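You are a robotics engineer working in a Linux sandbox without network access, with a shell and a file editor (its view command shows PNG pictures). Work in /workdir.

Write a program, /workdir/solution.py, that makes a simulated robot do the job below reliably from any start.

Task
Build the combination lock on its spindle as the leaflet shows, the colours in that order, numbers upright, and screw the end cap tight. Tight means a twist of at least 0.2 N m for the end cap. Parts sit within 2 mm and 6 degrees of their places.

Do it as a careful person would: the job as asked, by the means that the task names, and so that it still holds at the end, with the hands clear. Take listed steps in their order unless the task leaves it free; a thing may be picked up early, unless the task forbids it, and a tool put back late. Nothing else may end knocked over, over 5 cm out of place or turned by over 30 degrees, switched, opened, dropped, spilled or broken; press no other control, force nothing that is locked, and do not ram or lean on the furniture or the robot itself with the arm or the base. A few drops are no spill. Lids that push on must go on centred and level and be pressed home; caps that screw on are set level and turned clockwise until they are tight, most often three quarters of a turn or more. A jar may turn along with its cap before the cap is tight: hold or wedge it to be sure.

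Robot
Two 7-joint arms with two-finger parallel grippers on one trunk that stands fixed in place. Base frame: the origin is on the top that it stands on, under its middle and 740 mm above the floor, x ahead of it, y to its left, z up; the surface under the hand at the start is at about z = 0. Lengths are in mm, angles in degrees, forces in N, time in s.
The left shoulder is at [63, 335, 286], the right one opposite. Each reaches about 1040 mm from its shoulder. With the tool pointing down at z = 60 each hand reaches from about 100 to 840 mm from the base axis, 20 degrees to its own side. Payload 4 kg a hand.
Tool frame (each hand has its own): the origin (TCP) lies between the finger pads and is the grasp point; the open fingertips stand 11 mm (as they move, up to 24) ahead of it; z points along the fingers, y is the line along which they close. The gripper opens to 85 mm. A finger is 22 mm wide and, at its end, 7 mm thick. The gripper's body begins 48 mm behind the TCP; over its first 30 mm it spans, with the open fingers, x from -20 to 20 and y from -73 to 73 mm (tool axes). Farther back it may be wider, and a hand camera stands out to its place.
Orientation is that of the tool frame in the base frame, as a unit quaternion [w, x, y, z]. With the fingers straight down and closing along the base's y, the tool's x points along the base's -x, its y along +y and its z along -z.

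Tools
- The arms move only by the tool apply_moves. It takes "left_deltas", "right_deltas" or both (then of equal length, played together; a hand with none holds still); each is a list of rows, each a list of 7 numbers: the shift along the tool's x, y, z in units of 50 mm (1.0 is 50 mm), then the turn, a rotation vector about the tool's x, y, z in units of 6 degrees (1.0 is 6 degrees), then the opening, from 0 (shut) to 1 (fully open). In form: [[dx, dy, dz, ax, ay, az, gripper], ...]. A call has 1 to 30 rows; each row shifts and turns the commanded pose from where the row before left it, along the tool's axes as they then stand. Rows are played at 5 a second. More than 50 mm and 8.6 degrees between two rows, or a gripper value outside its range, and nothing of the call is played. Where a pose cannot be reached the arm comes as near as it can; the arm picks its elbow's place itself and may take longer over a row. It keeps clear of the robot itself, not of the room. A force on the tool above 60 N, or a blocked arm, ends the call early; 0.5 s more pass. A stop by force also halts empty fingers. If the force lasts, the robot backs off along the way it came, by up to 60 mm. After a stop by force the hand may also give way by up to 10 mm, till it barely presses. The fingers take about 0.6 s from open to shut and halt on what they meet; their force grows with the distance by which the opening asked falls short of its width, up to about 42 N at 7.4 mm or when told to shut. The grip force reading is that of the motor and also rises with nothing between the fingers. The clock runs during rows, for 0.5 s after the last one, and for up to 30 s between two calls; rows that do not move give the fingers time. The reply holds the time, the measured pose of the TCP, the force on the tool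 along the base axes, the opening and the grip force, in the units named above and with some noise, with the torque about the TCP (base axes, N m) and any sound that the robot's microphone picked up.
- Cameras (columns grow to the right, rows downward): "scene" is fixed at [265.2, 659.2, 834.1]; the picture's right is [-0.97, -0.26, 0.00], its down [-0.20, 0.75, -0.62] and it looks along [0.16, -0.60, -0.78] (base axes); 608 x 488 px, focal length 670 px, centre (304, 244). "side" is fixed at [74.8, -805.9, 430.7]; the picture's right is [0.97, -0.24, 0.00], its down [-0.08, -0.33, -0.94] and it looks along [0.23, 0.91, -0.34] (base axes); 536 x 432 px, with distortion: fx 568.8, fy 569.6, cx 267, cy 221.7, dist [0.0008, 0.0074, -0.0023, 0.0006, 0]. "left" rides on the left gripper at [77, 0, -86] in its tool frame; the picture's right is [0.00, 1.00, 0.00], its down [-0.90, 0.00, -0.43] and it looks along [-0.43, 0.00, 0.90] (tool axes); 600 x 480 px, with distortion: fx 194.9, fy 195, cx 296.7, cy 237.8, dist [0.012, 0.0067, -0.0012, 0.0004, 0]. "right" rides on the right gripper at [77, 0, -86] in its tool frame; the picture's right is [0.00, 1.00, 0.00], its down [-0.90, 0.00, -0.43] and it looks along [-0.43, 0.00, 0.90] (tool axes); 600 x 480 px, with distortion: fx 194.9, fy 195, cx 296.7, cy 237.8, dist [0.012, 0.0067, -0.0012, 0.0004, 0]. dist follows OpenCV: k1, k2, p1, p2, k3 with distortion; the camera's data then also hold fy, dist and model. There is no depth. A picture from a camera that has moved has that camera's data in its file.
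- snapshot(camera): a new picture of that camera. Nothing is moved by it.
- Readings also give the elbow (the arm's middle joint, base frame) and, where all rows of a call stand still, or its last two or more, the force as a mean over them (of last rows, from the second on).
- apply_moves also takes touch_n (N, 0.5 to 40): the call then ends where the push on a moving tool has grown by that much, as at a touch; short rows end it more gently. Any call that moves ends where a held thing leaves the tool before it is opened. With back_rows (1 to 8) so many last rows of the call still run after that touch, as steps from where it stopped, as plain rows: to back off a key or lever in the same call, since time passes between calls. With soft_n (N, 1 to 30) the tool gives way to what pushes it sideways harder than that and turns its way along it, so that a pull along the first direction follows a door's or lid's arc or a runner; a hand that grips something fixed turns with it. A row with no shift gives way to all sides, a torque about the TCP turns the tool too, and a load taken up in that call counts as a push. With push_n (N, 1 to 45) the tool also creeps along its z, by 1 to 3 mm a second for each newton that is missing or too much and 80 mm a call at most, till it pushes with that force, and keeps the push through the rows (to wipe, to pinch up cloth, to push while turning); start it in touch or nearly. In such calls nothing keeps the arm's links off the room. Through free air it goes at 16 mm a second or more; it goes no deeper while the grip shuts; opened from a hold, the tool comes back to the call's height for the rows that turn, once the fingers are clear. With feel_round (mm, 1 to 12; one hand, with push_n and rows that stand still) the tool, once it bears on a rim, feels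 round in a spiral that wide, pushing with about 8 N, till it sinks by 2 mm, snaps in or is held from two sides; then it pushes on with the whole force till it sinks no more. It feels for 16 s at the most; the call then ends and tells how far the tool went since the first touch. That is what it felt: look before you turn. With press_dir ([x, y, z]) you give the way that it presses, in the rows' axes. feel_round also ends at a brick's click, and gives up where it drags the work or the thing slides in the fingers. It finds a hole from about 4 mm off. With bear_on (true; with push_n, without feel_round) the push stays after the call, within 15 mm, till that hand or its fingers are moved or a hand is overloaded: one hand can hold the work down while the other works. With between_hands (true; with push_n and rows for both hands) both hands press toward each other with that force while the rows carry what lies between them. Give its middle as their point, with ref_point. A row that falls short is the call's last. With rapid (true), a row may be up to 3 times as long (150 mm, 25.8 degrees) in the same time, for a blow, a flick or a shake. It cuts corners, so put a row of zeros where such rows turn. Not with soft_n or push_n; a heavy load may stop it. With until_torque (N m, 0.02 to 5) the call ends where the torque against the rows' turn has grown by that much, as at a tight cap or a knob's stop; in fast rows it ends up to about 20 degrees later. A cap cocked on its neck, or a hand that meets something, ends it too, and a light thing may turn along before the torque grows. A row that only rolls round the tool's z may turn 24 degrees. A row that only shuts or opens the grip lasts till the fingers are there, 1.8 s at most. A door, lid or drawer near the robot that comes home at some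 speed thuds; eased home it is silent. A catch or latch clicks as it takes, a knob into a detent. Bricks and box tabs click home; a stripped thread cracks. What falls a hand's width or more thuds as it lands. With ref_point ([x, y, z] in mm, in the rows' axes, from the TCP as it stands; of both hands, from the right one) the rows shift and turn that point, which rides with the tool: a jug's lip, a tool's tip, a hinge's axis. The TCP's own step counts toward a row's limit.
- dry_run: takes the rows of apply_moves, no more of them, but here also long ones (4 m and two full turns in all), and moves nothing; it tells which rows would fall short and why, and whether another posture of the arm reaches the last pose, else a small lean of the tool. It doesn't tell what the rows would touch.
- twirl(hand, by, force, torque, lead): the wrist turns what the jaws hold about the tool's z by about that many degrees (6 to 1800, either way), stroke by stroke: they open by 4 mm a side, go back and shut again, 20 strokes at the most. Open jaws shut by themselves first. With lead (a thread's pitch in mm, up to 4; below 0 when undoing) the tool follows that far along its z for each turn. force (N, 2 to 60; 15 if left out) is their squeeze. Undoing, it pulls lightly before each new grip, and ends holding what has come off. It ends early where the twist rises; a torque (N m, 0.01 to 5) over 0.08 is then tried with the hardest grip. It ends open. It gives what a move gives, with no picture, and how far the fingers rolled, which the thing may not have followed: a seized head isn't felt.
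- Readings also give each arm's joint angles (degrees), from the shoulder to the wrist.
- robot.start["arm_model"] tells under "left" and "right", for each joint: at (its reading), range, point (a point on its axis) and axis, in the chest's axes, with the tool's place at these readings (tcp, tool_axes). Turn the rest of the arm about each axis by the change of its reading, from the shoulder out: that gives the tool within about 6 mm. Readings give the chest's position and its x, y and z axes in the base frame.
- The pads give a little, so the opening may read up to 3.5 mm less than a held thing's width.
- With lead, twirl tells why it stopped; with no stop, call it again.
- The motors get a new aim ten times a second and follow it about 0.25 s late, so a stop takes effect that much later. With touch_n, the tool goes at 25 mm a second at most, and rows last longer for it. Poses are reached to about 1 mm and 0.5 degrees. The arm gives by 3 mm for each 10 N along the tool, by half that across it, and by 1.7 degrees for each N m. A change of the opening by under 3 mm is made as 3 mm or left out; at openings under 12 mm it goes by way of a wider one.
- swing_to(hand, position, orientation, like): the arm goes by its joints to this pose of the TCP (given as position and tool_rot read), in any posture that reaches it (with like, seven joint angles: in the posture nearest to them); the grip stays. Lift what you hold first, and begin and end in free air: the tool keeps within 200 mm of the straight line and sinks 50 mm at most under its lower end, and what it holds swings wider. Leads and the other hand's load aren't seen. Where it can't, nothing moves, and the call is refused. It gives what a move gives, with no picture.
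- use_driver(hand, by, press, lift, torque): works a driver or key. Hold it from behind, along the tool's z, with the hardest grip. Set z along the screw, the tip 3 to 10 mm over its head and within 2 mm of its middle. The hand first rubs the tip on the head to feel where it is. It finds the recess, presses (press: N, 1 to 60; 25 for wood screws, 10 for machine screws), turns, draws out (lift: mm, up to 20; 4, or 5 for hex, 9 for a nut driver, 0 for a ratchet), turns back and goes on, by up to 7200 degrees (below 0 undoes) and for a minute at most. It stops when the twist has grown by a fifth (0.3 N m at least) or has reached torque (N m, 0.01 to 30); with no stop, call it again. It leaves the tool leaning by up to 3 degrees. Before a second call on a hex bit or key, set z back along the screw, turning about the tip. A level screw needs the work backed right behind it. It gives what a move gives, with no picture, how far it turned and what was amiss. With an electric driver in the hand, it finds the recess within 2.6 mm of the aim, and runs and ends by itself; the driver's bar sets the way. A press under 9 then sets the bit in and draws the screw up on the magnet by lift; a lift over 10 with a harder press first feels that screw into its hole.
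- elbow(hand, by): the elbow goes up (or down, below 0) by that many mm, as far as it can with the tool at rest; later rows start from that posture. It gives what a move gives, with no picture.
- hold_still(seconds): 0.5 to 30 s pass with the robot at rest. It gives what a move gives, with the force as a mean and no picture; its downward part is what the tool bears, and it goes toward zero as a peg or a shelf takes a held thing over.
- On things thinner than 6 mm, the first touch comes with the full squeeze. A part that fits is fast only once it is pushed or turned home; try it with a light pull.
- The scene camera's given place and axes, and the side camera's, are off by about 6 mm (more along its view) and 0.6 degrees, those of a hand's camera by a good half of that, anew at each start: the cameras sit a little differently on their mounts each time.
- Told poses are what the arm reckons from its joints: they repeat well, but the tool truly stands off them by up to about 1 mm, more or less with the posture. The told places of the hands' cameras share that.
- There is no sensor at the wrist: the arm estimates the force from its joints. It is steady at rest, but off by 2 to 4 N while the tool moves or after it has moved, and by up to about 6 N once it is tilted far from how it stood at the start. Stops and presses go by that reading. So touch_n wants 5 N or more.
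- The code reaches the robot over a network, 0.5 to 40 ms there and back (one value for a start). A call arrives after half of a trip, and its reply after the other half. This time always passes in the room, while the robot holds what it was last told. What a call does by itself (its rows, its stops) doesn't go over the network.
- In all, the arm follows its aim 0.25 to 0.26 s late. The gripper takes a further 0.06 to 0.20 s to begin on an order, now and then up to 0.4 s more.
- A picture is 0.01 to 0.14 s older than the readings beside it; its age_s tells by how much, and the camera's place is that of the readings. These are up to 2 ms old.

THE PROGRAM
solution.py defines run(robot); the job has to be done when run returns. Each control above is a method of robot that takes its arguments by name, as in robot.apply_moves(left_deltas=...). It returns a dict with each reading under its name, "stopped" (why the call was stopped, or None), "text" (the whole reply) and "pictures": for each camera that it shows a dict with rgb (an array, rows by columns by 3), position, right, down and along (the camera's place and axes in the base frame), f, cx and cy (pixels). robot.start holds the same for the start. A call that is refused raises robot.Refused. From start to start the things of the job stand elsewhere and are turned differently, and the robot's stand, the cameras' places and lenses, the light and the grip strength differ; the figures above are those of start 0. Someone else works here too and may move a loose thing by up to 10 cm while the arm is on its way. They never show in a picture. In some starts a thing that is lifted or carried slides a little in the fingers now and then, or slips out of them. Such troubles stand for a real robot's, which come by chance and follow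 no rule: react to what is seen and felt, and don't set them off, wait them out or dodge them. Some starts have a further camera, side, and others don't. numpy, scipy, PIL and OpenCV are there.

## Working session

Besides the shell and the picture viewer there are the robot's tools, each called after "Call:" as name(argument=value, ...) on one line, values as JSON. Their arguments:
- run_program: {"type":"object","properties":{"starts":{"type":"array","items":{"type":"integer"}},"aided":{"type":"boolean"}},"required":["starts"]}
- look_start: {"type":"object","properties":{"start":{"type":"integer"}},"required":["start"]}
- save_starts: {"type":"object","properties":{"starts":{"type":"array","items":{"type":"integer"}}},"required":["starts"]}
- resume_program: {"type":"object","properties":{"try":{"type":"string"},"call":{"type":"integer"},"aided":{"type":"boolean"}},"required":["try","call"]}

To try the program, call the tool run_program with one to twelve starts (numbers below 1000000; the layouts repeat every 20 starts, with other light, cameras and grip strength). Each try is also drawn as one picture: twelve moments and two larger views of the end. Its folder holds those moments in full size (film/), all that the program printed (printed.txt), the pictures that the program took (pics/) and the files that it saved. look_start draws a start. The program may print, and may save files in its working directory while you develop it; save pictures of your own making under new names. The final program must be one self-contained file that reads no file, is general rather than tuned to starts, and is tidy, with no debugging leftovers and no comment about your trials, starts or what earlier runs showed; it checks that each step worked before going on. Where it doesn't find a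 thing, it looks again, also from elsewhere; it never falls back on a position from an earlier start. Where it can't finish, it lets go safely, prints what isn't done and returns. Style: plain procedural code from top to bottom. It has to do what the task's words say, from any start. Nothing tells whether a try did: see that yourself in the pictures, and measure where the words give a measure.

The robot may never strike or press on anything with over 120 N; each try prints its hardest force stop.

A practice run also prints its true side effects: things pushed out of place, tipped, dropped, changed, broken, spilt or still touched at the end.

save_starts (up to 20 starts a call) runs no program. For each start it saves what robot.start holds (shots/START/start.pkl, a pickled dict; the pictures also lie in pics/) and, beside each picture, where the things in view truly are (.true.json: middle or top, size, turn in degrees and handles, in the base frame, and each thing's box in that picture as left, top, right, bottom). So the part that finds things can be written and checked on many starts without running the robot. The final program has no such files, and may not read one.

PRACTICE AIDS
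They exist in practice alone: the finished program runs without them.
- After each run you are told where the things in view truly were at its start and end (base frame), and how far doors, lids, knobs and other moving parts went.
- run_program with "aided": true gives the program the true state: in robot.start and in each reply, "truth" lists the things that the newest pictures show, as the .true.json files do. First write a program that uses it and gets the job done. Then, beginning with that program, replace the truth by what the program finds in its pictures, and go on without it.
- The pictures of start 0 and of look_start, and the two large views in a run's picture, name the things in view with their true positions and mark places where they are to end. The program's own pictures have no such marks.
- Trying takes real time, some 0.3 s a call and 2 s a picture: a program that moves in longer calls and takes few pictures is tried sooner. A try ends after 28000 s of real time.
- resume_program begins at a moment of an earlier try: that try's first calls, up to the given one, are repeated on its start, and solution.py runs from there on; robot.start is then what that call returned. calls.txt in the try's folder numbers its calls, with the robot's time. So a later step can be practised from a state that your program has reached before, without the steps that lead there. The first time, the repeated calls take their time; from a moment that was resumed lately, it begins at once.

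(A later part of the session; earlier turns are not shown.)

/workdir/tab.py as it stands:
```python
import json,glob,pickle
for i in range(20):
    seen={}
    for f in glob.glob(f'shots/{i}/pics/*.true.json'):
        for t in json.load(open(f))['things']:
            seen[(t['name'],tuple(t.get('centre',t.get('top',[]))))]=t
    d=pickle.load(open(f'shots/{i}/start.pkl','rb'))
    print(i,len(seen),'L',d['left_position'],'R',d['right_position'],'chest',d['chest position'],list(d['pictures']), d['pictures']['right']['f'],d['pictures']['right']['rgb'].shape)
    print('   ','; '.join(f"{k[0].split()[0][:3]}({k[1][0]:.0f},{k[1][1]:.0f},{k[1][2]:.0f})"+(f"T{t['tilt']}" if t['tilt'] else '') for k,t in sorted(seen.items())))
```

```bash
cd /workdir; python3 -c "
import pickle,cv2,numpy as np
d=pickle.load(open('shots/13/start.pkl','rb'))
im=d['pictures']['scene']['rgb'][...,::-1]
src=np.float32([[398,68],[562,190],[441,343],[324,195]])
H=cv2.getPerspectiveTransform(src,np.float32([[20,20],[1400,20],[1400,980],[20,980]]))
cv2.imwrite('v/a.png',cv2.warpPerspective(im,H,(1420,1000),flags=cv2.INTER_CUBIC))
"
```

```text
(no output)
```

View /workdir/v/a.png

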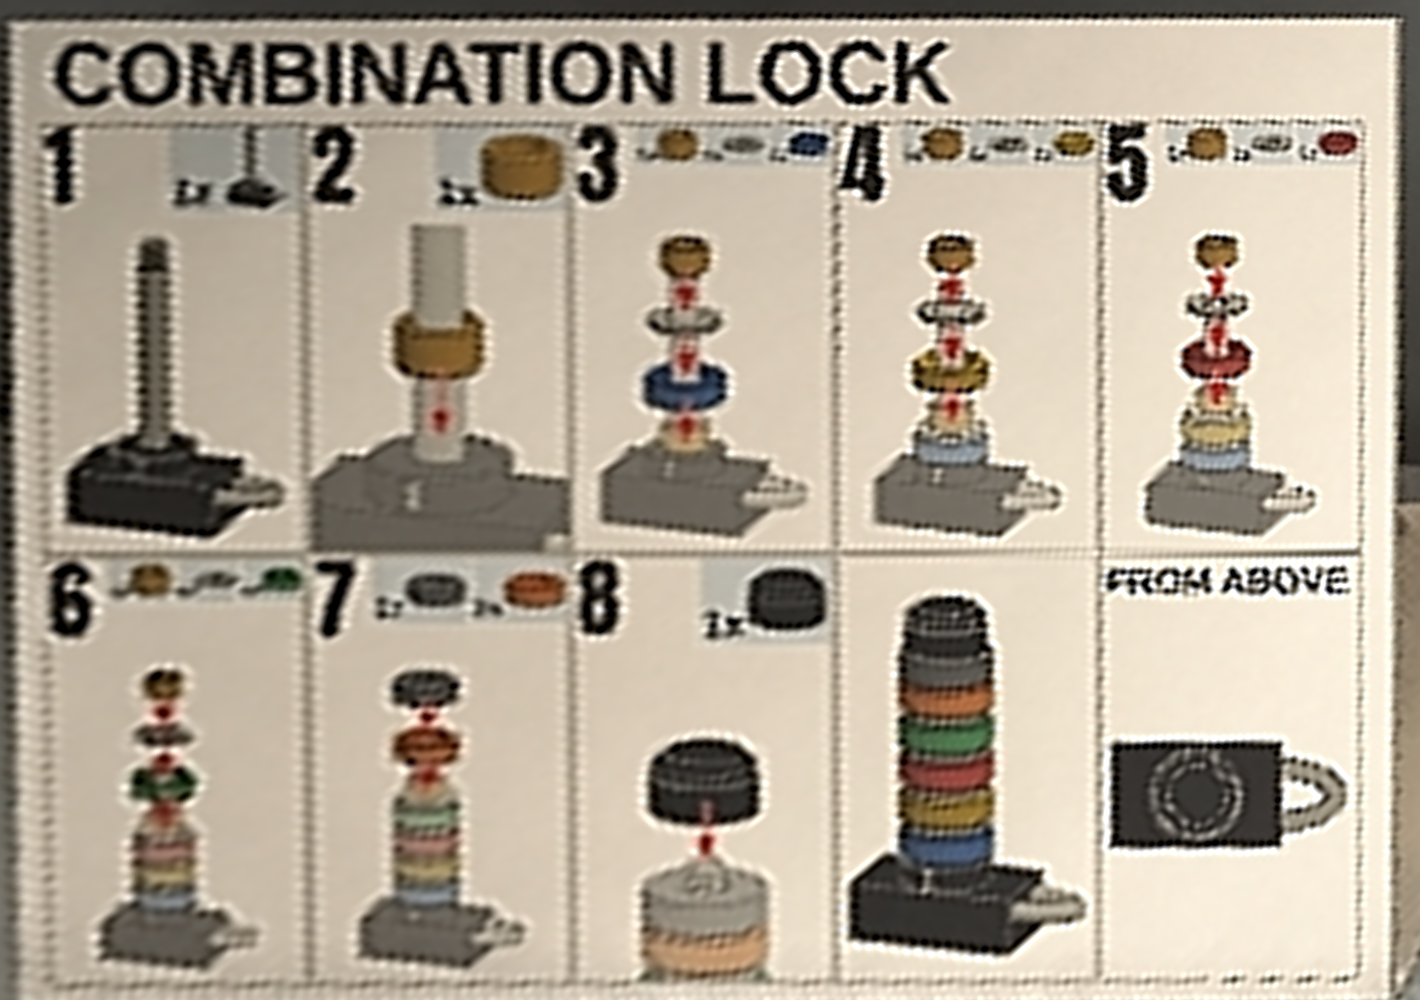

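```bash
cd /workdir; cat > solution.py <<'E'
import numpy as np, time, os, pickle
from scipy.spatial.transform import Rotation as Rot

def pose(r,h):
    q=r[h+'_tool_rot']
    return np.array(r[h+'_position'],float),Rot.from_quat([q[1],q[2],q[3],q[0]]).as_matrix()
DOWN=np.diag([-1.,1,-1])
def ori(yaw=0,pitch=0):
    return Rot.from_euler('z',yaw,degrees=True).as_matrix()@Rot.from_euler('y',pitch,degrees=True).as_matrix()@DOWN
def rows(p,R,p2,R2,g,step=40,turn=8):
    rv=Rot.from_matrix(R.T@R2).as_rotvec()
    n=int(max(1,np.ceil(np.linalg.norm(p2-p)/step),np.ceil(np.degrees(np.linalg.norm(rv))/turn)))
    out=[]
    for i in range(n):
        Ri=R@Rot.from_rotvec(rv*i/n).as_matrix()
        out.append(list(Ri.T@(p2-p)/n/50)+list(np.degrees(rv)/n/6)+[g])
    return out
def run(robot):
    print(os.getcwd(),os.listdir('.'),os.path.exists('/workdir/tab.py'))
    print([a for a in dir(robot) if not a.startswith('__')])
    st={'r':robot.start}
    log=[]
    def go(h,p2,R2,g=1):
        p,R=pose(st['r'],h)
        rs=rows(p,R,np.array(p2,float),R2,g)
        t=time.time()
        for i in range(0,len(rs),30):
            r=robot.apply_moves(**{h+'_deltas':rs[i:i+30]})
        st['r']=r
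        print('go',p2,r[h+'_position'],r[h+'_tool_rot'],r['stopped'],r['time_s'],list(r['pictures']),round(time.time()-t,2),r[h+'_joint angles'],r[h+'_ft_force'])
        return r
    def snap(h,name):
        t=time.time()
        r=robot.snapshot(camera=h)
        print('snap',name,list(r),round(time.time()-t,2))
        pickle.dump((dict(r['pictures'][h]),{k:v for k,v in st['r'].items() if k!='pictures'}),open(name+'.pkl','wb'))
    r=go('right',[300,-54,250],ori())
    print(r['text'])
    snap('right','a0')
    go('right',[380,-60,170],ori(0,-60)); snap('right','a1')
    go('right',[300,-54,250],ori())
    go('right',[275,0,175],ori()); snap('right','a2')
    go('right',[275,-60,175],ori())
    go('right',[308,-197,175],ori())
    go('right',[308,-197,45],ori()); snap('right','a3')
    go('right',[400,-176,55],ori()); snap('right','a4')
    go('right',[400,-176,200],ori())
    go('right',[334,84,200],ori())
    go('right',[365,100,45],ori()); snap('right','a5')
    go('right',[365,100,200],ori())
    go('right',[205,140,200],ori())
    go('right',[205,140,50],ori()); snap('right','a6')
    go('right',[205,140,200],ori())
    go('right',[200,0,200],ori(0,-30))
    go('right',[220,0,110],ori(0,-45)); snap('right','a7')
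    go('right',[200,0,200],ori(0,-30))
E
```

```text
(no output)
```

Call:
run_program(starts=[0], aided=true)

```text
start 0: the program ran to its end; ended at 28 s after 26 calls; force stops 0; side effects: none; picture: runs/002_start0/film.png
truly, at the start (base frame, mm): code hub middle [251.0, 265.0, 15.0], turned 52.0 degrees; blue number ring middle [308.0, -197.0, 15.0], turned -4.0 degrees; spacer ring middle [395.0, 259.0, 19.0], turned -90.0 degrees; code hub middle [333.0, -7.0, 15.0], turned 95.0 degrees; yellow number ring middle [313.0, -286.0, 15.0], turned 6.0 degrees; spacer ring middle [395.0, 191.0, 19.0], turned -90.0 degrees; code hub middle [334.0, 84.0, 15.0], turned -121.0 degrees; red number ring middle [201.0, 151.0, 12.0], turned -54.0 degrees; spacer ring middle [395.0, 123.0, 19.0], turned -90.0 degrees; code hub middle [308.0, 293.0, 15.0], turned 65.0 degrees; green number ring middle [196.0, 32.0, 11.0], turned -119.0 degrees; spacer ring middle [395.0, 55.0, 19.0], turned -90.0 degrees; code hub middle [346.0, 276.0, 15.0], turned -3.0 degrees; orange number ring middle [229.0, -122.0, 15.0], turned 150.0 degrees; reset collar middle [446.0, -57.0, 15.0], turned 132.0 degrees; end cap middle [420.0, -176.0, 19.0], turned 90.0 degrees
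truly, at the end (base frame, mm): code hub middle [251.0, 265.0, 15.0], turned 52.0 degrees; blue number ring middle [308.0, -197.0, 15.0], turned -4.0 degrees; spacer ring middle [395.0, 259.0, 19.0], turned -90.0 degrees; code hub middle [333.0, -7.0, 15.0], turned 95.0 degrees; yellow number ring middle [313.0, -286.0, 15.0], turned 6.0 degrees; spacer ring middle [395.0, 191.0, 19.0], turned -90.0 degrees; code hub middle [334.0, 84.0, 15.0], turned -121.0 degrees; red number ring middle [201.0, 151.0, 12.0], turned -54.0 degrees; spacer ring middle [395.0, 123.0, 19.0], turned -90.0 degrees; code hub middle [308.0, 293.0, 15.0], turned 65.0 degrees; green number ring middle [196.0, 32.0, 11.0], turned -119.0 degrees; spacer ring middle [395.0, 55.0, 19.0], turned -90.0 degrees; code hub middle [346.0, 276.0, 15.0], turned -3.0 degrees; orange number ring middle [229.0, -122.0, 15.0], turned 150.0 degrees; reset collar middle [446.0, -57.0, 15.0], turned 132.0 degrees; end cap middle [420.0, -176.0, 19.0], turned 90.0 degrees
, 107.0, 15.3, 53.3, 108.1] [-1.7, -0.4, -1.8]
snap a2 ['stopped', 'text', 'taken', 'truth', 'pictures'] 0.51
go [275, -60, 175] [275.1, -60.2, 175.5] [-0.001, 0.0, 1.0, 0.0] None 9.1 [] 0.54 [24.7, 18.3, -33.2, 115.4, 12.8, 49.9, 115.0] [-1.7, 0.3, -2.2]
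go [308, -197, 175] [306.8, -197.1, 175.7] [-0.001, 0.001, 1.0, -0.001] None 10.6 [] 0.81 [0.6, 9.5, -31.0, 125.6, 6.8, 46.6, 144.0] [-1.2, 1.4, -2.1]
go [308, -197, 45] [308.5, -197.1, 44.6] [0.002, 0.0, 1.0, -0.002] None 12.1 [] 0.78 [16.7, 29.3, -14.9, 136.2, 26.4, 17.0, 124.8] [-2.4, -0.4, -0.2]
snap a3 ['stopped', 'text', 'taken', 'truth', 'pictures'] 0.61
go [400, -176, 55] [401.8, -175.7, 54.8] [0.0, 0.0, 1.0, 0.003] None 13.3 [] 0.65 [9.1, 34.5, -20.4, 118.9, 22.5, 30.2, 134.2] [-2.6, -0.6, -1.5]
snap a4 ['stopped', 'text', 'taken', 'truth', 'pictures'] 0.52
go [400, -176, 200] [398.1, -176.3, 200.6] [0.003, 0.0, 1.0, -0.002] None 14.7 [] 0.77 [0.4, 18.6, -30.9, 108.6, 11.8, 55.7, 143.3] [-0.5, 0.1, -1.7]
go [334, 84, 200] [334.3, 84.4, 199.9] [-0.002, 0.001, 1.0, 0.001] None 16.8 [] 1.14 [37.9, 34.3, -30.3, 84.5, 17.9, 66.0, 108.7] [-2.1, -0.8, -1.4]
go [365, 100, 45] [365.6, 100.7, 45.7] [-0.002, 0.001, 1.0, 0.001] None 18.1 [] 0.85 [40.3, 49.4, -24.3, 87.5, 24.3, 48.4, 106.5] [-1.7, 0.6, -2.3]
snap a5 ['stopped', 'text', 'taken', 'truth', 'pictures'] 0.66
go [365, 100, 200] [364.2, 99.5, 200.2] [0.001, 0.001, 1.0, -0.001] None 19.6 [] 0.94 [38.0, 37.8, -29.7, 78.0, 19.2, 69.1, 110.6] [-1.3, -0.4, -3.0]
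go [205, 140, 200] [204.4, 139.3, 200.0] [0.003, -0.002, 1.0, -0.003] None 21.2 [] 0.97 [54.5, 33.6, -30.2, 85.6, 18.1, 65.8, 92.2] [0.0, 1.1, -0.3]
go [205, 140, 50] [205.0, 140.8, 49.0] [-0.002, -0.002, 1.0, 0.003] None 22.5 [] 0.88 [57.6, 45.6, -24.1, 95.6, 24.5, 43.9, 87.0] [-0.8, -0.8, -1.3]
snap a6 ['stopped', 'text', 'taken', 'truth', 'pictures'] 0.5
go [205, 140, 200] [205.1, 140.1, 201.0] [0.0, 0.003, 1.0, 0.001] None 24.0 [] 0.98 [53.9, 33.6, -30.6, 85.7, 18.0, 65.5, 91.9] [-1.9, 0.0, -1.9]
go [200, 0, 200] [199.9, -0.2, 200.8] [0.257, 0.0, 0.966, 0.001] None 25.4 [] 0.83 [78.0, 15.9, -17.4, 119.8, 42.8, 56.2, 57.1] [-1.0, 1.3, -1.4]
go [220, 0, 110] [220.2, -0.0, 110.0] [0.385, -0.001, 0.923, -0.003] None 26.6 [] 0.74 [97.3, 35.7, -3.6, 127.2, 65.8, 52.5, 21.4] [0.2, 1.6, -1.0]
snap a7 ['stopped', 'text', 'taken', 'truth', 'pictures'] 0.58
go [200, 0, 200] [199.9, -0.2, 199.7] [0.258, 0.001, 0.966, 0.003] None 27.8 [] 0.73 [69.4, 17.4, -28.3, 119.8, 46.1, 58.5, 53.3] [-1.5, 1.3, -2.5]
```

```bash
cd /workdir; ls -R runs | head -50; head -c 6000 runs/002_start0/printed.txt; cat runs/002_start0/calls.txt | head -5
```

```text
runs:
002_start0

runs/002_start0:
a0.pkl
a1.pkl
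a2.pkl
a3.pkl
a4.pkl
a5.pkl
a6.pkl
a7.pkl
calls.txt
film
film.png
pics
printed.txt
solution.py

runs/002_start0/film:
00_0s.png
01_0s.png
02_7s.png
03_7s.png
04_12s.png
05_12s.png
06_18s.png
07_18s.png
08_24s.png
09_24s.png
10_28s.png
11_28s.png

runs/002_start0/pics:
000_left.json
000_left.png
000_right.json
000_right.png
000_scene.json
000_scene.png
000_side.json
000_side.png
002_right.json
002_right.png
004_right.json
004_right.png
008_right.json
008_right.png
013_right.json
013_right.png
/workdir/runs/002_start0 ['.link', 'solution.py', 'printed.txt', 'pics'] True
['Refused', '_answer', '_n', 'start']
go [300, -54, 250] [299.8, -54.4, 249.9] [0.001, 0.0, 1.0, 0.0] None 1.1 [] 0.71 [38.7, 12.0, -12.3, 104.5, 3.0, 63.8, 128.0] [-1.4, -0.1, -0.2]
time_s: 1.1
left_position: [499.4, 379.2, 339.2]
left_tool_rot: [0.0, 0.0, 1.0, 0.0]
left_ft_force: [0.0, 0.0, -0.1]
left_ft_torque: [-0.01, 0.0, -0.01]
left_opening: 85.1
left_finger_force: 0.1
left_joint angles: [27.7, 22.3, 52.1, 80.2, -17.5, 85.9, -156.5]
left_elbow: [209.0, 260.0, 673.2]
right_position: [299.8, -54.4, 249.9]
right_tool_rot: [0.001, 0.0, 1.0, 0.0]
right_ft_force: [-1.4, -0.1, -0.2]
right_ft_torque: [0.17, -0.29, 0.13]
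right_opening: 85.1
right_finger_force: 0.1
right_joint angles: [38.7, 12.0, -12.3, 104.5, 3.0, 63.8, 128.0]
right_elbow: [131.1, -281.0, 698.0]
right joints allow a turn about the tool's z of: [360.0, -50.0]
chest position: [-0.1, -0.1, 285.9]
chest axes: [[1.0, 0.0, 0.0], [0.0, 1.0, 0.0], [0.0, 0.0, 1.0]]
snap a0 ['stopped', 'text', 'taken', 'truth', 'pictures'] 0.55
go [380, -60, 170] [380.4, -59.3, 169.7] [0.499, -0.002, 0.866, -0.002] None 4.0 [] 1.65 [79.4, 33.6, 0.7, 138.4, 96.4, 58.3, 9.4] [-0.4, -0.7, -3.4]
snap a1 ['stopped', 'text', 'taken', 'truth', 'pictures'] 0.58
go [300, -54, 250] [299.7, -54.4, 250.8] [0.003, -0.001, 1.0, 0.004] None 6.8 [] 1.71 [21.9, 13.6, -33.0, 104.4, 8.3, 63.8, 122.4] [-0.8, -0.4, -1.9]
go [275, 0, 175] [274.6, -0.4, 174.1] [-0.003, 0.0, 1.0, 0.0] None 8.1 [] 0.9 [33.2, 24.2, -31.7, 107.0, 15.3, 53.3, 108.1] [-1.7, -0.4, -1.8]
snap a2 ['stopped', 'text', 'taken', 'truth', 'pictures'] 0.51
go [275, -60, 175] [275.1, -60.2, 175.5] [-0.001, 0.0, 1.0, 0.0] None 9.1 [] 0.54 [24.7, 18.3, -33.2, 115.4, 12.8, 49.9, 115.0] [-1.7, 0.3, -2.2]
go [308, -197, 175] [306.8, -197.1, 175.7] [-0.001, 0.001, 1.0, -0.001] None 10.6 [] 0.81 [0.6, 9.5, -31.0, 125.6, 6.8, 46.6, 144.0] [-1.2, 1.4, -2.1]
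go [308, -197, 45] [308.5, -197.1, 44.6] [0.002, 0.0, 1.0, -0.002] None 12.1 [] 0.78 [16.7, 29.3, -14.9, 136.2, 26.4, 17.0, 124.8] [-2.4, -0.4, -0.2]
snap a3 ['stopped', 'text', 'taken', 'truth', 'pictures'] 0.61
go [400, -176, 55] [401.8, -175.7, 54.8] [0.0, 0.0, 1.0, 0.003] None 13.3 [] 0.65 [9.1, 34.5, -20.4, 118.9, 22.5, 30.2, 134.2] [-2.6, -0.6, -1.5]
snap a4 ['stopped', 'text', 'taken', 'truth', 'pictures'] 0.52
go [400, -176, 200] [398.1, -176.3, 200.6] [0.003, 0.0, 1.0, -0.002] None 14.7 [] 0.77 [0.4, 18.6, -30.9, 108.6, 11.8, 55.7, 143.3] [-0.5, 0.1, -1.7]
go [334, 84, 200] [334.3, 84.4, 199.9] [-0.002, 0.001, 1.0, 0.001] None 16.8 [] 1.14 [37.9, 34.3, -30.3, 84.5, 17.9, 66.0, 108.7] [-2.1, -0.8, -1.4]
go [365, 100, 45] [365.6, 100.7, 45.7] [-0.002, 0.001, 1.0, 0.001] None 18.1 [] 0.85 [40.3, 49.4, -24.3, 87.5, 24.3, 48.4, 106.5] [-1.7, 0.6, -2.3]
snap a5 ['stopped', 'text', 'taken', 'truth', 'pictures'] 0.66
go [365, 100, 200] [364.2, 99.5, 200.2] [0.001, 0.001, 1.0, -0.001] None 19.6 [] 0.94 [38.0, 37.8, -29.7, 78.0, 19.2, 69.1, 110.6] [-1.3, -0.4, -3.0]
go [205, 140, 200] [204.4, 139.3, 200.0] [0.003, -0.002, 1.0, -0.003] None 21.2 [] 0.97 [54.5, 33.6, -30.2, 85.6, 18.1, 65.8, 92.2] [0.0, 1.1, -0.3]
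go [205, 140, 50] [205.0, 140.8, 49.0] [-0.002, -0.002, 1.0, 0.003] None 22.5 [] 0.88 [57.6, 45.6, -24.1, 95.6, 24.5, 43.9, 87.0] [-0.8, -0.8, -1.3]
snap a6 ['stopped', 'text', 'taken', 'truth', 'pictures'] 0.5
go [205, 140, 200] [205.1, 140.1, 201.0] [0.0, 0.003, 1.0, 0.001] None 24.0 [] 0.98 [53.9, 33.6, -30.6, 85.7, 18.0, 65.5, 91.9] [-1.9, 0.0, -1.9]
go [200, 0, 200] [199.9, -0.2, 200.8] [0.257, 0.0, 0.966, 0.001] None 25.4 [] 0.83 [78.0, 15.9, -17.4, 119.8, 42.8, 56.2, 57.1] [-1.0, 1.3, -1.4]
go [220, 0, 110] [220.2, -0.0, 110.0] [0.385, -0.001, 0.923, -0.003] None 26.6 [] 0.74 [97.3, 35.7, -3.6, 127.2, 65.8, 52.5, 21.4] [0.2, 1.6, -1.0]
snap a7 ['stopped', 'text', 'taken', 'truth', 'pictures'] 0.58
go [200, 0, 200] [199.9, -0.2, 199.7] [0.258, 0.001, 0.966, 0.003] None 27.8 [] 0.73 [69.4, 17.4, -28.3, 119.8, 46.1, 58.5, 53.3] [-1.5, 1.3, -2.5]
1 1.1 s apply_moves
2 1.2 s snapshot
3 4.0 s apply_moves
4 4.1 s snapshot
5 6.8 s apply_moves
```

```bash
cd /workdir; cat > show.py <<'E'
import sys,pickle,cv2,numpy as np
# show.py out scale cols crop(x0,y0,x1,y1) files...
out,sc,cols,crop=sys.argv[1],float(sys.argv[2]),int(sys.argv[3]),[int(a) for a in sys.argv[4].split(',')]
ims=[]
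for f in sys.argv[5:]:
    im=pickle.load(open(f,'rb'))[0]['rgb'][...,::-1] if f.endswith('pkl') else cv2.imread(f)
    o=np.zeros((crop[3]-crop[1],crop[2]-crop[0],3),np.uint8); c=im[crop[1]:crop[3],crop[0]:crop[2]]; o[:c.shape[0],:c.shape[1]]=c
    im=cv2.resize(o,None,fx=sc,fy=sc,interpolation=cv2.INTER_CUBIC)
    cv2.putText(im,f.split('/')[-1][:-4],(3,14),0,0.5,(0,255,255),1)
    ims.append(im)
while len(ims)%cols: ims.append(np.zeros_like(ims[0]))
cv2.imwrite(out,np.vstack([np.hstack(ims[i:i+cols]) for i in range(0,len(ims),cols)]))
E
python3 show.py v/a.png 1.3 2 0,0,600,400 runs/002_start0/a{0,1,2,7}.pkl;  python3 show.py v/b.png 3 2 170,150,430,340 runs/002_start0/a{3,4,5,6}.pkl
```

```text
(no output)
```

View /workdir/v/a.png

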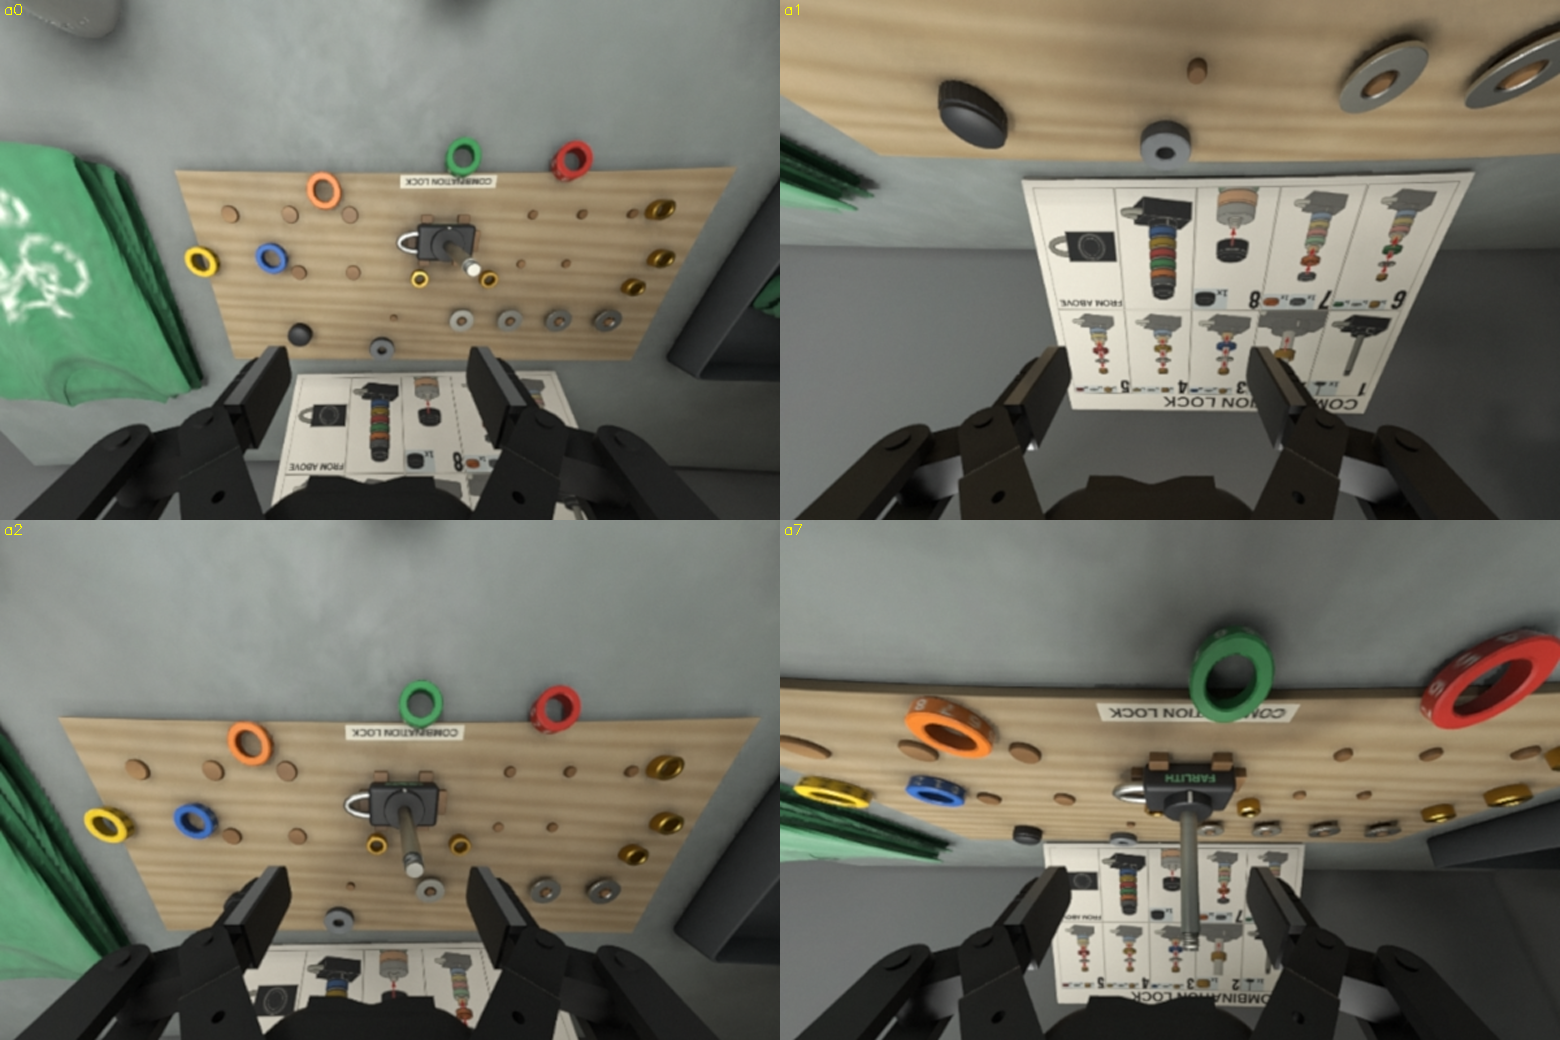

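View /workdir/v/b.png

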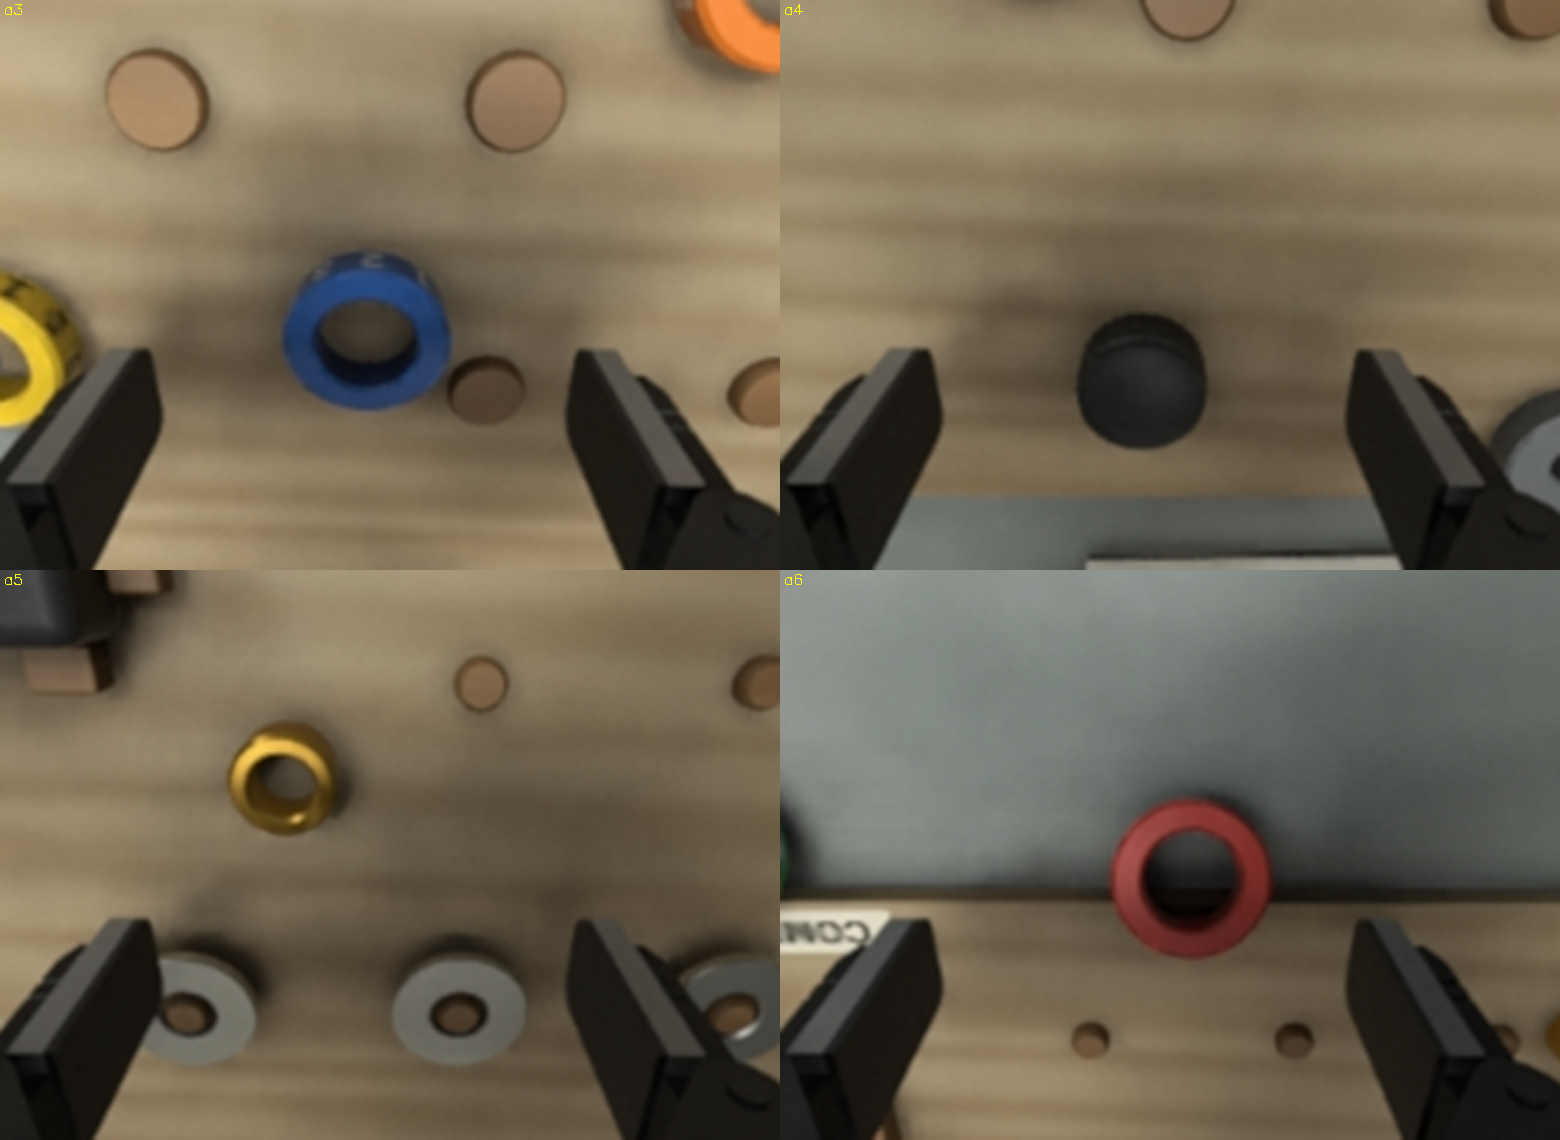

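```bash
cd /workdir; python3 -c "
import pickle,cv2,numpy as np
L=lambda n:pickle.load(open('runs/002_start0/%s.pkl'%n,'rb'))[0]['rgb'][...,::-1]
def c(n,x,y,w,h,s): return cv2.resize(L(n)[y:y+h,x:x+w][::-1,::-1],None,fx=s,fy=s,interpolation=cv2.INTER_CUBIC)
a=c('a7',255,170,120,170,5); b=c('a2',255,140,120,170,5); d=np.vstack([c('a7',85,130,120,85,5),c('a7',480,80,120,85,5)])
cv2.imwrite('v/a.png',np.hstack([a,b,d]))
"
```

```text
(no output)
```

View /workdir/v/a.png

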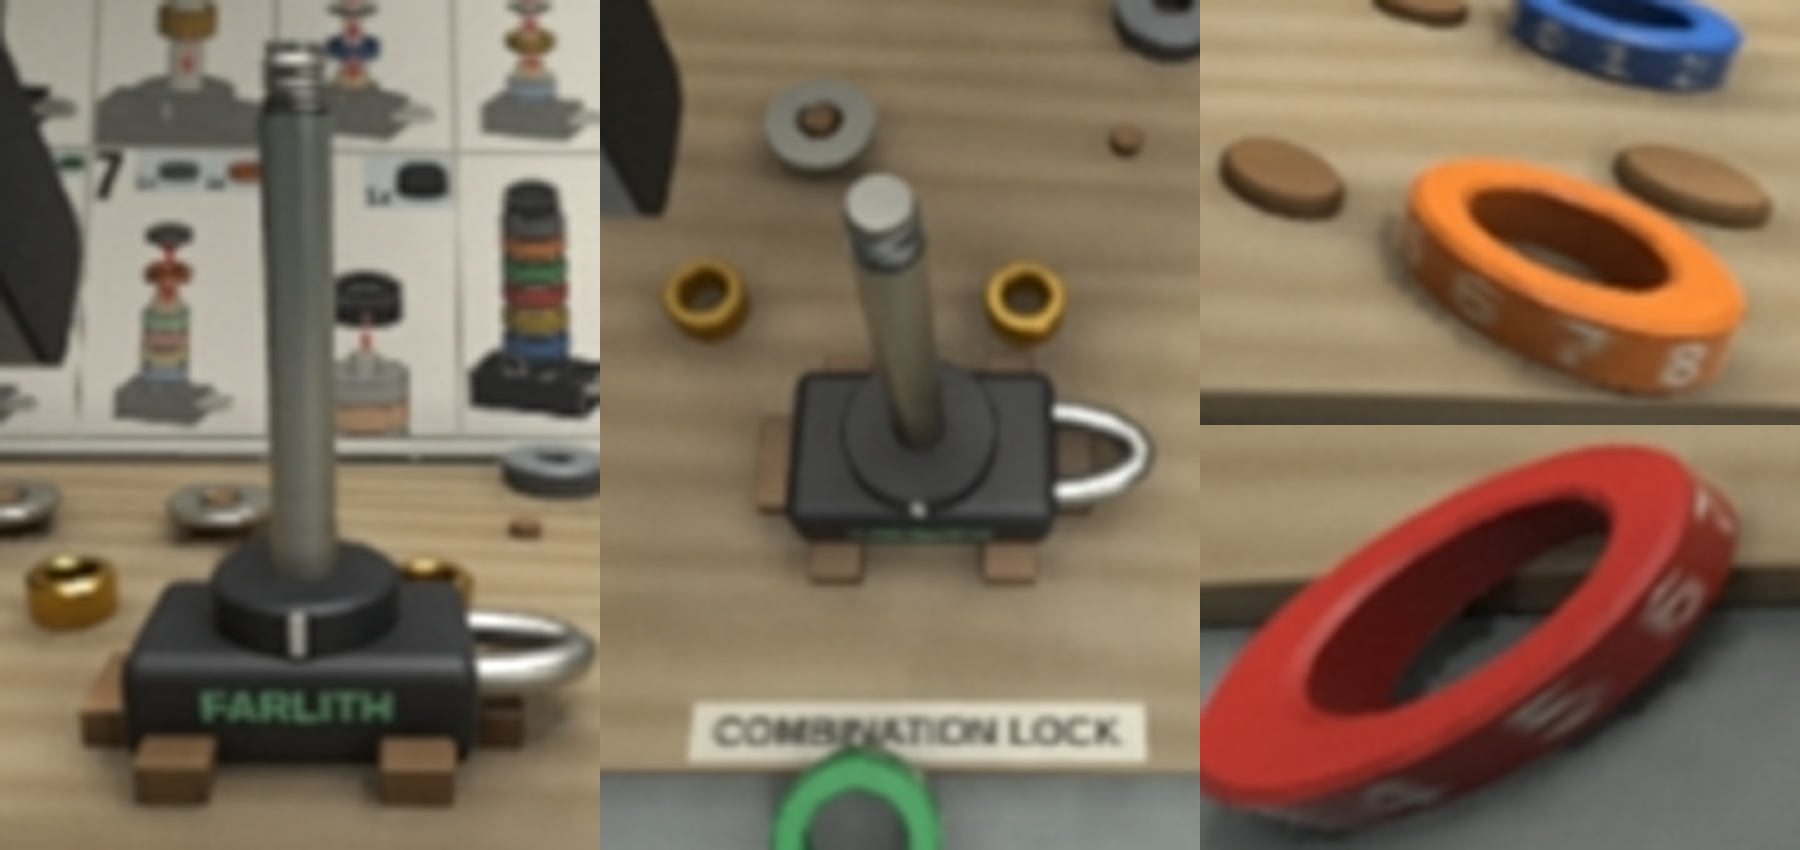

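```bash
cd /workdir; python3 -c "
import cv2
for f in ['film.png','film/04_12s.png','film/05_12s.png']: print(cv2.imread('runs/002_start0/'+f).shape)
"; python3 show.py v/a.png 1.4 2 0,0,640,480 runs/002_start0/film/0{2,3,4,5}*.png
```

```text
(1000, 1280, 3)
(400, 640, 3)
(400, 640, 3)
```

View /workdir/runs/002_start0/film.png

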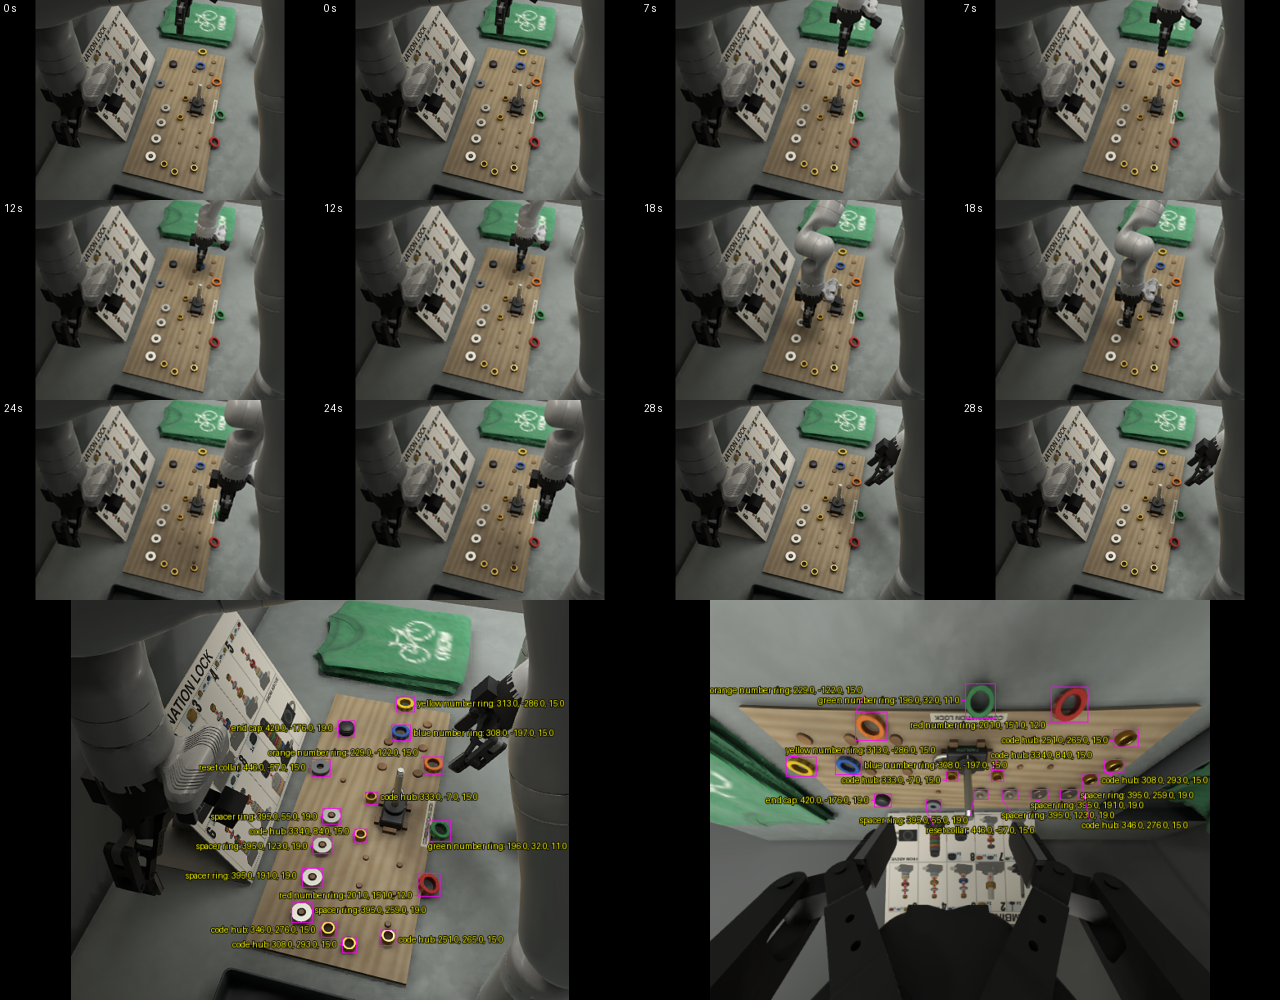

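```bash
cd /workdir; cat > dev.py <<'E'
import numpy as np, time, os, pickle
from scipy.spatial.transform import Rotation as Rot
np.set_printoptions(precision=2,suppress=True,linewidth=200)
def pose(r,h):
    q=r[h+'_tool_rot']
    return np.array(r[h+'_position'],float),Rot.from_quat([q[1],q[2],q[3],q[0]]).as_matrix()
DOWN=np.diag([-1.,1,-1])
def ori(yaw=0,pitch=0,roll=0):
    return Rot.from_euler('z',yaw,degrees=True).as_matrix()@Rot.from_euler('y',pitch,degrees=True).as_matrix()@DOWN@Rot.from_euler('z',roll,degrees=True).as_matrix()
def rows(p,R,p2,R2,g,step=40,turn=8):
    rv=Rot.from_matrix(R.T@R2).as_rotvec()
    n=int(max(1,np.ceil(np.linalg.norm(p2-p)/step),np.ceil(np.degrees(np.linalg.norm(rv))/turn)))
    out=[]
    for i in range(n):
        Ri=R@Rot.from_rotvec(rv*i/n).as_matrix()
        out.append([float(a) for a in list(Ri.T@(p2-p)/n/50)+list(np.degrees(rv)/n/6)+[g]])
    return out
class D:
    def __init__(s,robot): s.robot=robot; s.r=robot.start; s.g={'left':1,'right':1}
    def go(s,h,p2,R2,g=None,step=40,turn=8,still=0,quiet=False,**kw):
        if g is not None: s.g[h]=g
        p,R=pose(s.r,h)
        rs=rows(p,R,np.array(p2,float),R2,s.g[h],step,turn)+[[0,0,0,0,0,0,s.g[h]]]*still
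        for i in range(0,len(rs),30):
            s.r=r=s.robot.apply_moves(**{h+'_deltas':rs[i:i+30]},**kw)
            if r['stopped']: break
        p,R=pose(r,h)
        if not quiet: print('go',h,np.array(p2),'err',p-p2,np.degrees(Rot.from_matrix(R@R2.T).as_rotvec()),r['stopped'],r['time_s'],r[h+'_joint angles'],r[h+'_ft_force'],r[h+'_opening'],r[h+'_finger_force'])
        return r
    def grip(s,h,g):
        s.g[h]=g
        s.r=r=s.robot.apply_moves(**{h+'_deltas':[[0,0,0,0,0,0,g]]*2})
        print('grip',g,r[h+'_opening'],r[h+'_finger_force'],r[h+'_position'],r[h+'_ft_force'],r['stopped'])
    def snap(s,h,name):
        r=s.robot.snapshot(camera=h)
        pickle.dump((dict(r['pictures'][h]),{k:v for k,v in s.r.items() if k!='pictures'},r.get('truth')),open(name+'.pkl','wb'))
        return r
def proj(c,P):
    d=np.asarray(P,float)-c['position']
    z=d@c['along']; x=d@c['right']/z; y=d@c['down']/z
    k1,k2,p1,p2,k3=c.get('dist',np.zeros(5)); r2=x*x+y*y; k=1+k1*r2+k2*r2*r2+k3*r2**3
    return np.stack([c['f']*(x*k+2*p1*x*y+p2*(r2+2*x*x))+c['cx'],c.get('fy',c['f'])*(y*k+p1*(r2+2*y*y)+2*p2*x*y)+c['cy']],-1)
E
python3 -c "
from dev import *
for i in range(8):
    c,r=pickle.load(open(f'runs/002_start0/a{i}.pkl','rb'))
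    p,R=pose(r,'right')
    print(R.T@(c['position']-p),np.round(R.T@c['along']*100,2),np.round(R.T@c['right']*100,2),c['age_s'])
for i in range(20):
    d=pickle.load(open(f'shots/{i}/start.pkl','rb'))
    o=[]
    for h in ['left','right']:
        p,R=pose(d,h); c=d['pictures'][h]; o+=[R.T@(c['position']-p),np.round(R.T@c['along']*100,2),c['f'],c['cx'],c['cy']]
    print(*o)
"
cat > solution.py <<'E'
import sys; sys.path.insert(0,'/workdir')
from dev import *
def run(robot):
    d=D(robot)
    d.go('right',[300,-54,200],ori())
    # left looks along -y at the right hand
    d.go('left',[300,230,300],ori(-90,-64))
    d.snap('left','h0')
    d.go('left',[300,130,270],ori(-90,-64))
    d.snap('left','h1')
    d.grip('right',22/85); d.snap('left','h2'); d.snap('right','g22')
    d.go('right',[300,-54,200],ori(-90)); d.snap('left','h3')
    d.grip('right',37/85); d.snap('left','h4'); d.snap('right','g37')
    d.grip('right',1); d.snap('left','h5')
    d.go('left',[300,330,300],ori(0,0))
    # still rows: does the command restart from the measured pose?
    for i in range(4):
        r=robot.apply_moves(right_deltas=[[0,0,0,0,0,0,1]]); print(r['right_position'],r['right_tool_rot'],r['right_ft_force'])
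    d.r=r
    for i in range(3):
        d.go('right',[400,-54,200],ori(0))
    for i in range(3):
        d.go('right',[300,-200,100],ori(0),still=2)
    print(robot.dry_run(right_deltas=[[0,0,0,0,0,-20,1],[0,0,0,0,0,-20,1],[0,0,0,0,0,-20,1],[0,0,-30,0,0,0,1]]))
    # fingertip depth against opening, by touch on the board
    for g in [85,50,37,22,0]:
        d.go('right',[360,-120,45],ori(0),g=g/85,still=3)
        d.go('right',[360,-120,10],ori(0),step=2,touch_n=5)
    print(d.r['text'])
    d.go('right',[360,-120,145],ori(0))
E
```

```text
[ 76.13  -0.9  -86.75] [-43.1   -0.02  90.24] [  0.2  100.     0.12] 0.11
[ 75.89  -1.01 -86.05] [-43.19   0.02  90.19] [ -0.03 100.    -0.03] 0.108
[ 76.32  -1.1  -86.74] [-43.09  -0.08  90.24] [  0.14 100.     0.14] 0.086
[ 76.25  -1.35 -86.5 ] [-43.07   0.09  90.24] [  0.14 100.    -0.03] 0.11
[ 76.8   -1.48 -86.41] [-43.12  -0.05  90.22] [  0.12 100.     0.12] 0.1
[ 76.44  -1.48 -86.5 ] [-43.07  -0.02  90.25] [  0.18 100.     0.11] 0.084
[ 76.25  -0.97 -86.8 ] [-43.11  -0.18  90.23] [  0.02 100.     0.21] 0.091
[ 76.16  -1.09 -86.29] [-43.06   0.16  90.25] [  0.17 100.    -0.09] 0.093
[ 77.3  -0.3 -86.5] [-43.16  -0.05  90.2 ] 194.9 296.7 237.8 [ 76.1  -1.3 -86.5] [-43.13  -0.01  90.22] 194.9 296.7 237.8
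[ 77.27   0.35 -86.35] [-43.06   0.09  90.25] 194.9 296.7 237.8 [ 77.6  -1.2 -86.5] [-43.05   0.04  90.26] 194.9 296.7 237.8
[ 77.   -0.7 -86.6] [-43.05  -0.13  90.26] 194.9 296.7 237.8 [ 75.73   0.2  -86.85] [-43.02  -0.14  90.28] 194.9 296.7 237.8
[ 77.23   0.38 -86.76] [-42.98   0.01  90.3 ] 194.9 296.7 237.8 [ 77.33  -0.77 -86.56] [-42.91  -0.07  90.33] 194.9 296.7 237.8
[ 76.97   0.1  -86.85] [-43.08  -0.06  90.25] 194.9 296.7 237.8 [ 76.1  -0.7 -86.8] [-43.04  -0.03  90.27] 194.9 296.7 237.8
[ 77.2   -0.02 -86.4 ] [-43.06  -0.03  90.25] 194.9 296.7 237.8 [ 76.67  -0.8  -86.55] [-43.09  -0.07  90.23] 194.9 296.7 237.8
[ 77.   -0.5 -86.8] [-43.05  -0.07  90.26] 194.9 296.7 237.8 [ 75.4  -0.3 -86.5] [-43.06  -0.09  90.26] 194.9 296.7 237.8
[ 77.03  -0.12 -86.35] [-42.84  -0.04  90.36] 194.9 296.7 237.8 [ 76.1  -0.7 -86.2] [-42.95   0.    90.3 ] 194.9 296.7 237.8
[ 76.5   -0.57 -86.5 ] [-42.96  -0.03  90.3 ] 194.9 296.7 237.8 [ 76.07   0.9  -86.65] [-43.03  -0.07  90.27] 194.9 296.7 237.8
[ 77.43   0.04 -86.76] [-43.03   0.05  90.28] 194.9 296.7 237.8 [ 76.6   -1.17 -87.  ] [-43.04  -0.05  90.27] 194.9 296.7 237.8
[ 76.6   0.4 -86.7] [-43.17   0.08  90.2 ] 194.9 296.7 237.8 [ 78.2   0.  -86.8] [-43.13   0.06  90.22] 194.9 296.7 237.8
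[ 77.23  -0.1  -86.65] [-42.83  -0.02  90.37] 194.9 296.7 237.8 [ 76.4  -1.3 -86.8] [-42.9   -0.03  90.33] 194.9 296.7 237.8
[ 77.35  -0.03 -86.81] [-42.9    0.12  90.32] 194.9 296.7 237.8 [ 76.03  -1.3  -86.75] [-42.96   0.06  90.3 ] 194.9 296.7 237.8
[ 77.    -0.25 -86.7 ] [-43.09  -0.1   90.24] 194.9 296.7 237.8 [ 75.3   0.4 -86.8] [-42.99  -0.18  90.29] 194.9 296.7 237.8
[ 76.7  -0.2 -86.5] [-43.16   0.07  90.21] 194.9 296.7 237.8 [ 77.3   1.3 -86.8] [-43.13   0.03  90.23] 194.9 296.7 237.8
[ 76.97   0.3  -86.45] [-43.13  -0.06  90.22] 194.9 296.7 237.8 [ 77.1  -0.6 -86.6] [-43.1   -0.01  90.24] 194.9 296.7 237.8
[ 76.57  -0.25 -86.65] [-43.26   0.04  90.16] 194.9 296.7 237.8 [ 77.23   1.3  -86.45] [-43.1    0.08  90.24] 194.9 296.7 237.8
[ 76.4    0.37 -86.3 ] [-42.96  -0.04  90.3 ] 194.9 296.7 237.8 [ 78.    0.  -86.5] [-43.04   0.06  90.26] 194.9 296.7 237.8
[ 76.8  -0.4 -86.6] [-42.95  -0.01  90.3 ] 194.9 296.7 237.8 [ 76.     0.05 -86.4 ] [-42.99  -0.04  90.29] 194.9 296.7 237.8
[ 77.33  -0.31 -86.95] [-42.87   0.01  90.35] 194.9 296.7 237.8 [ 75.72  -1.08 -86.75] [-42.87   0.02  90.35] 194.9 296.7 237.8
```

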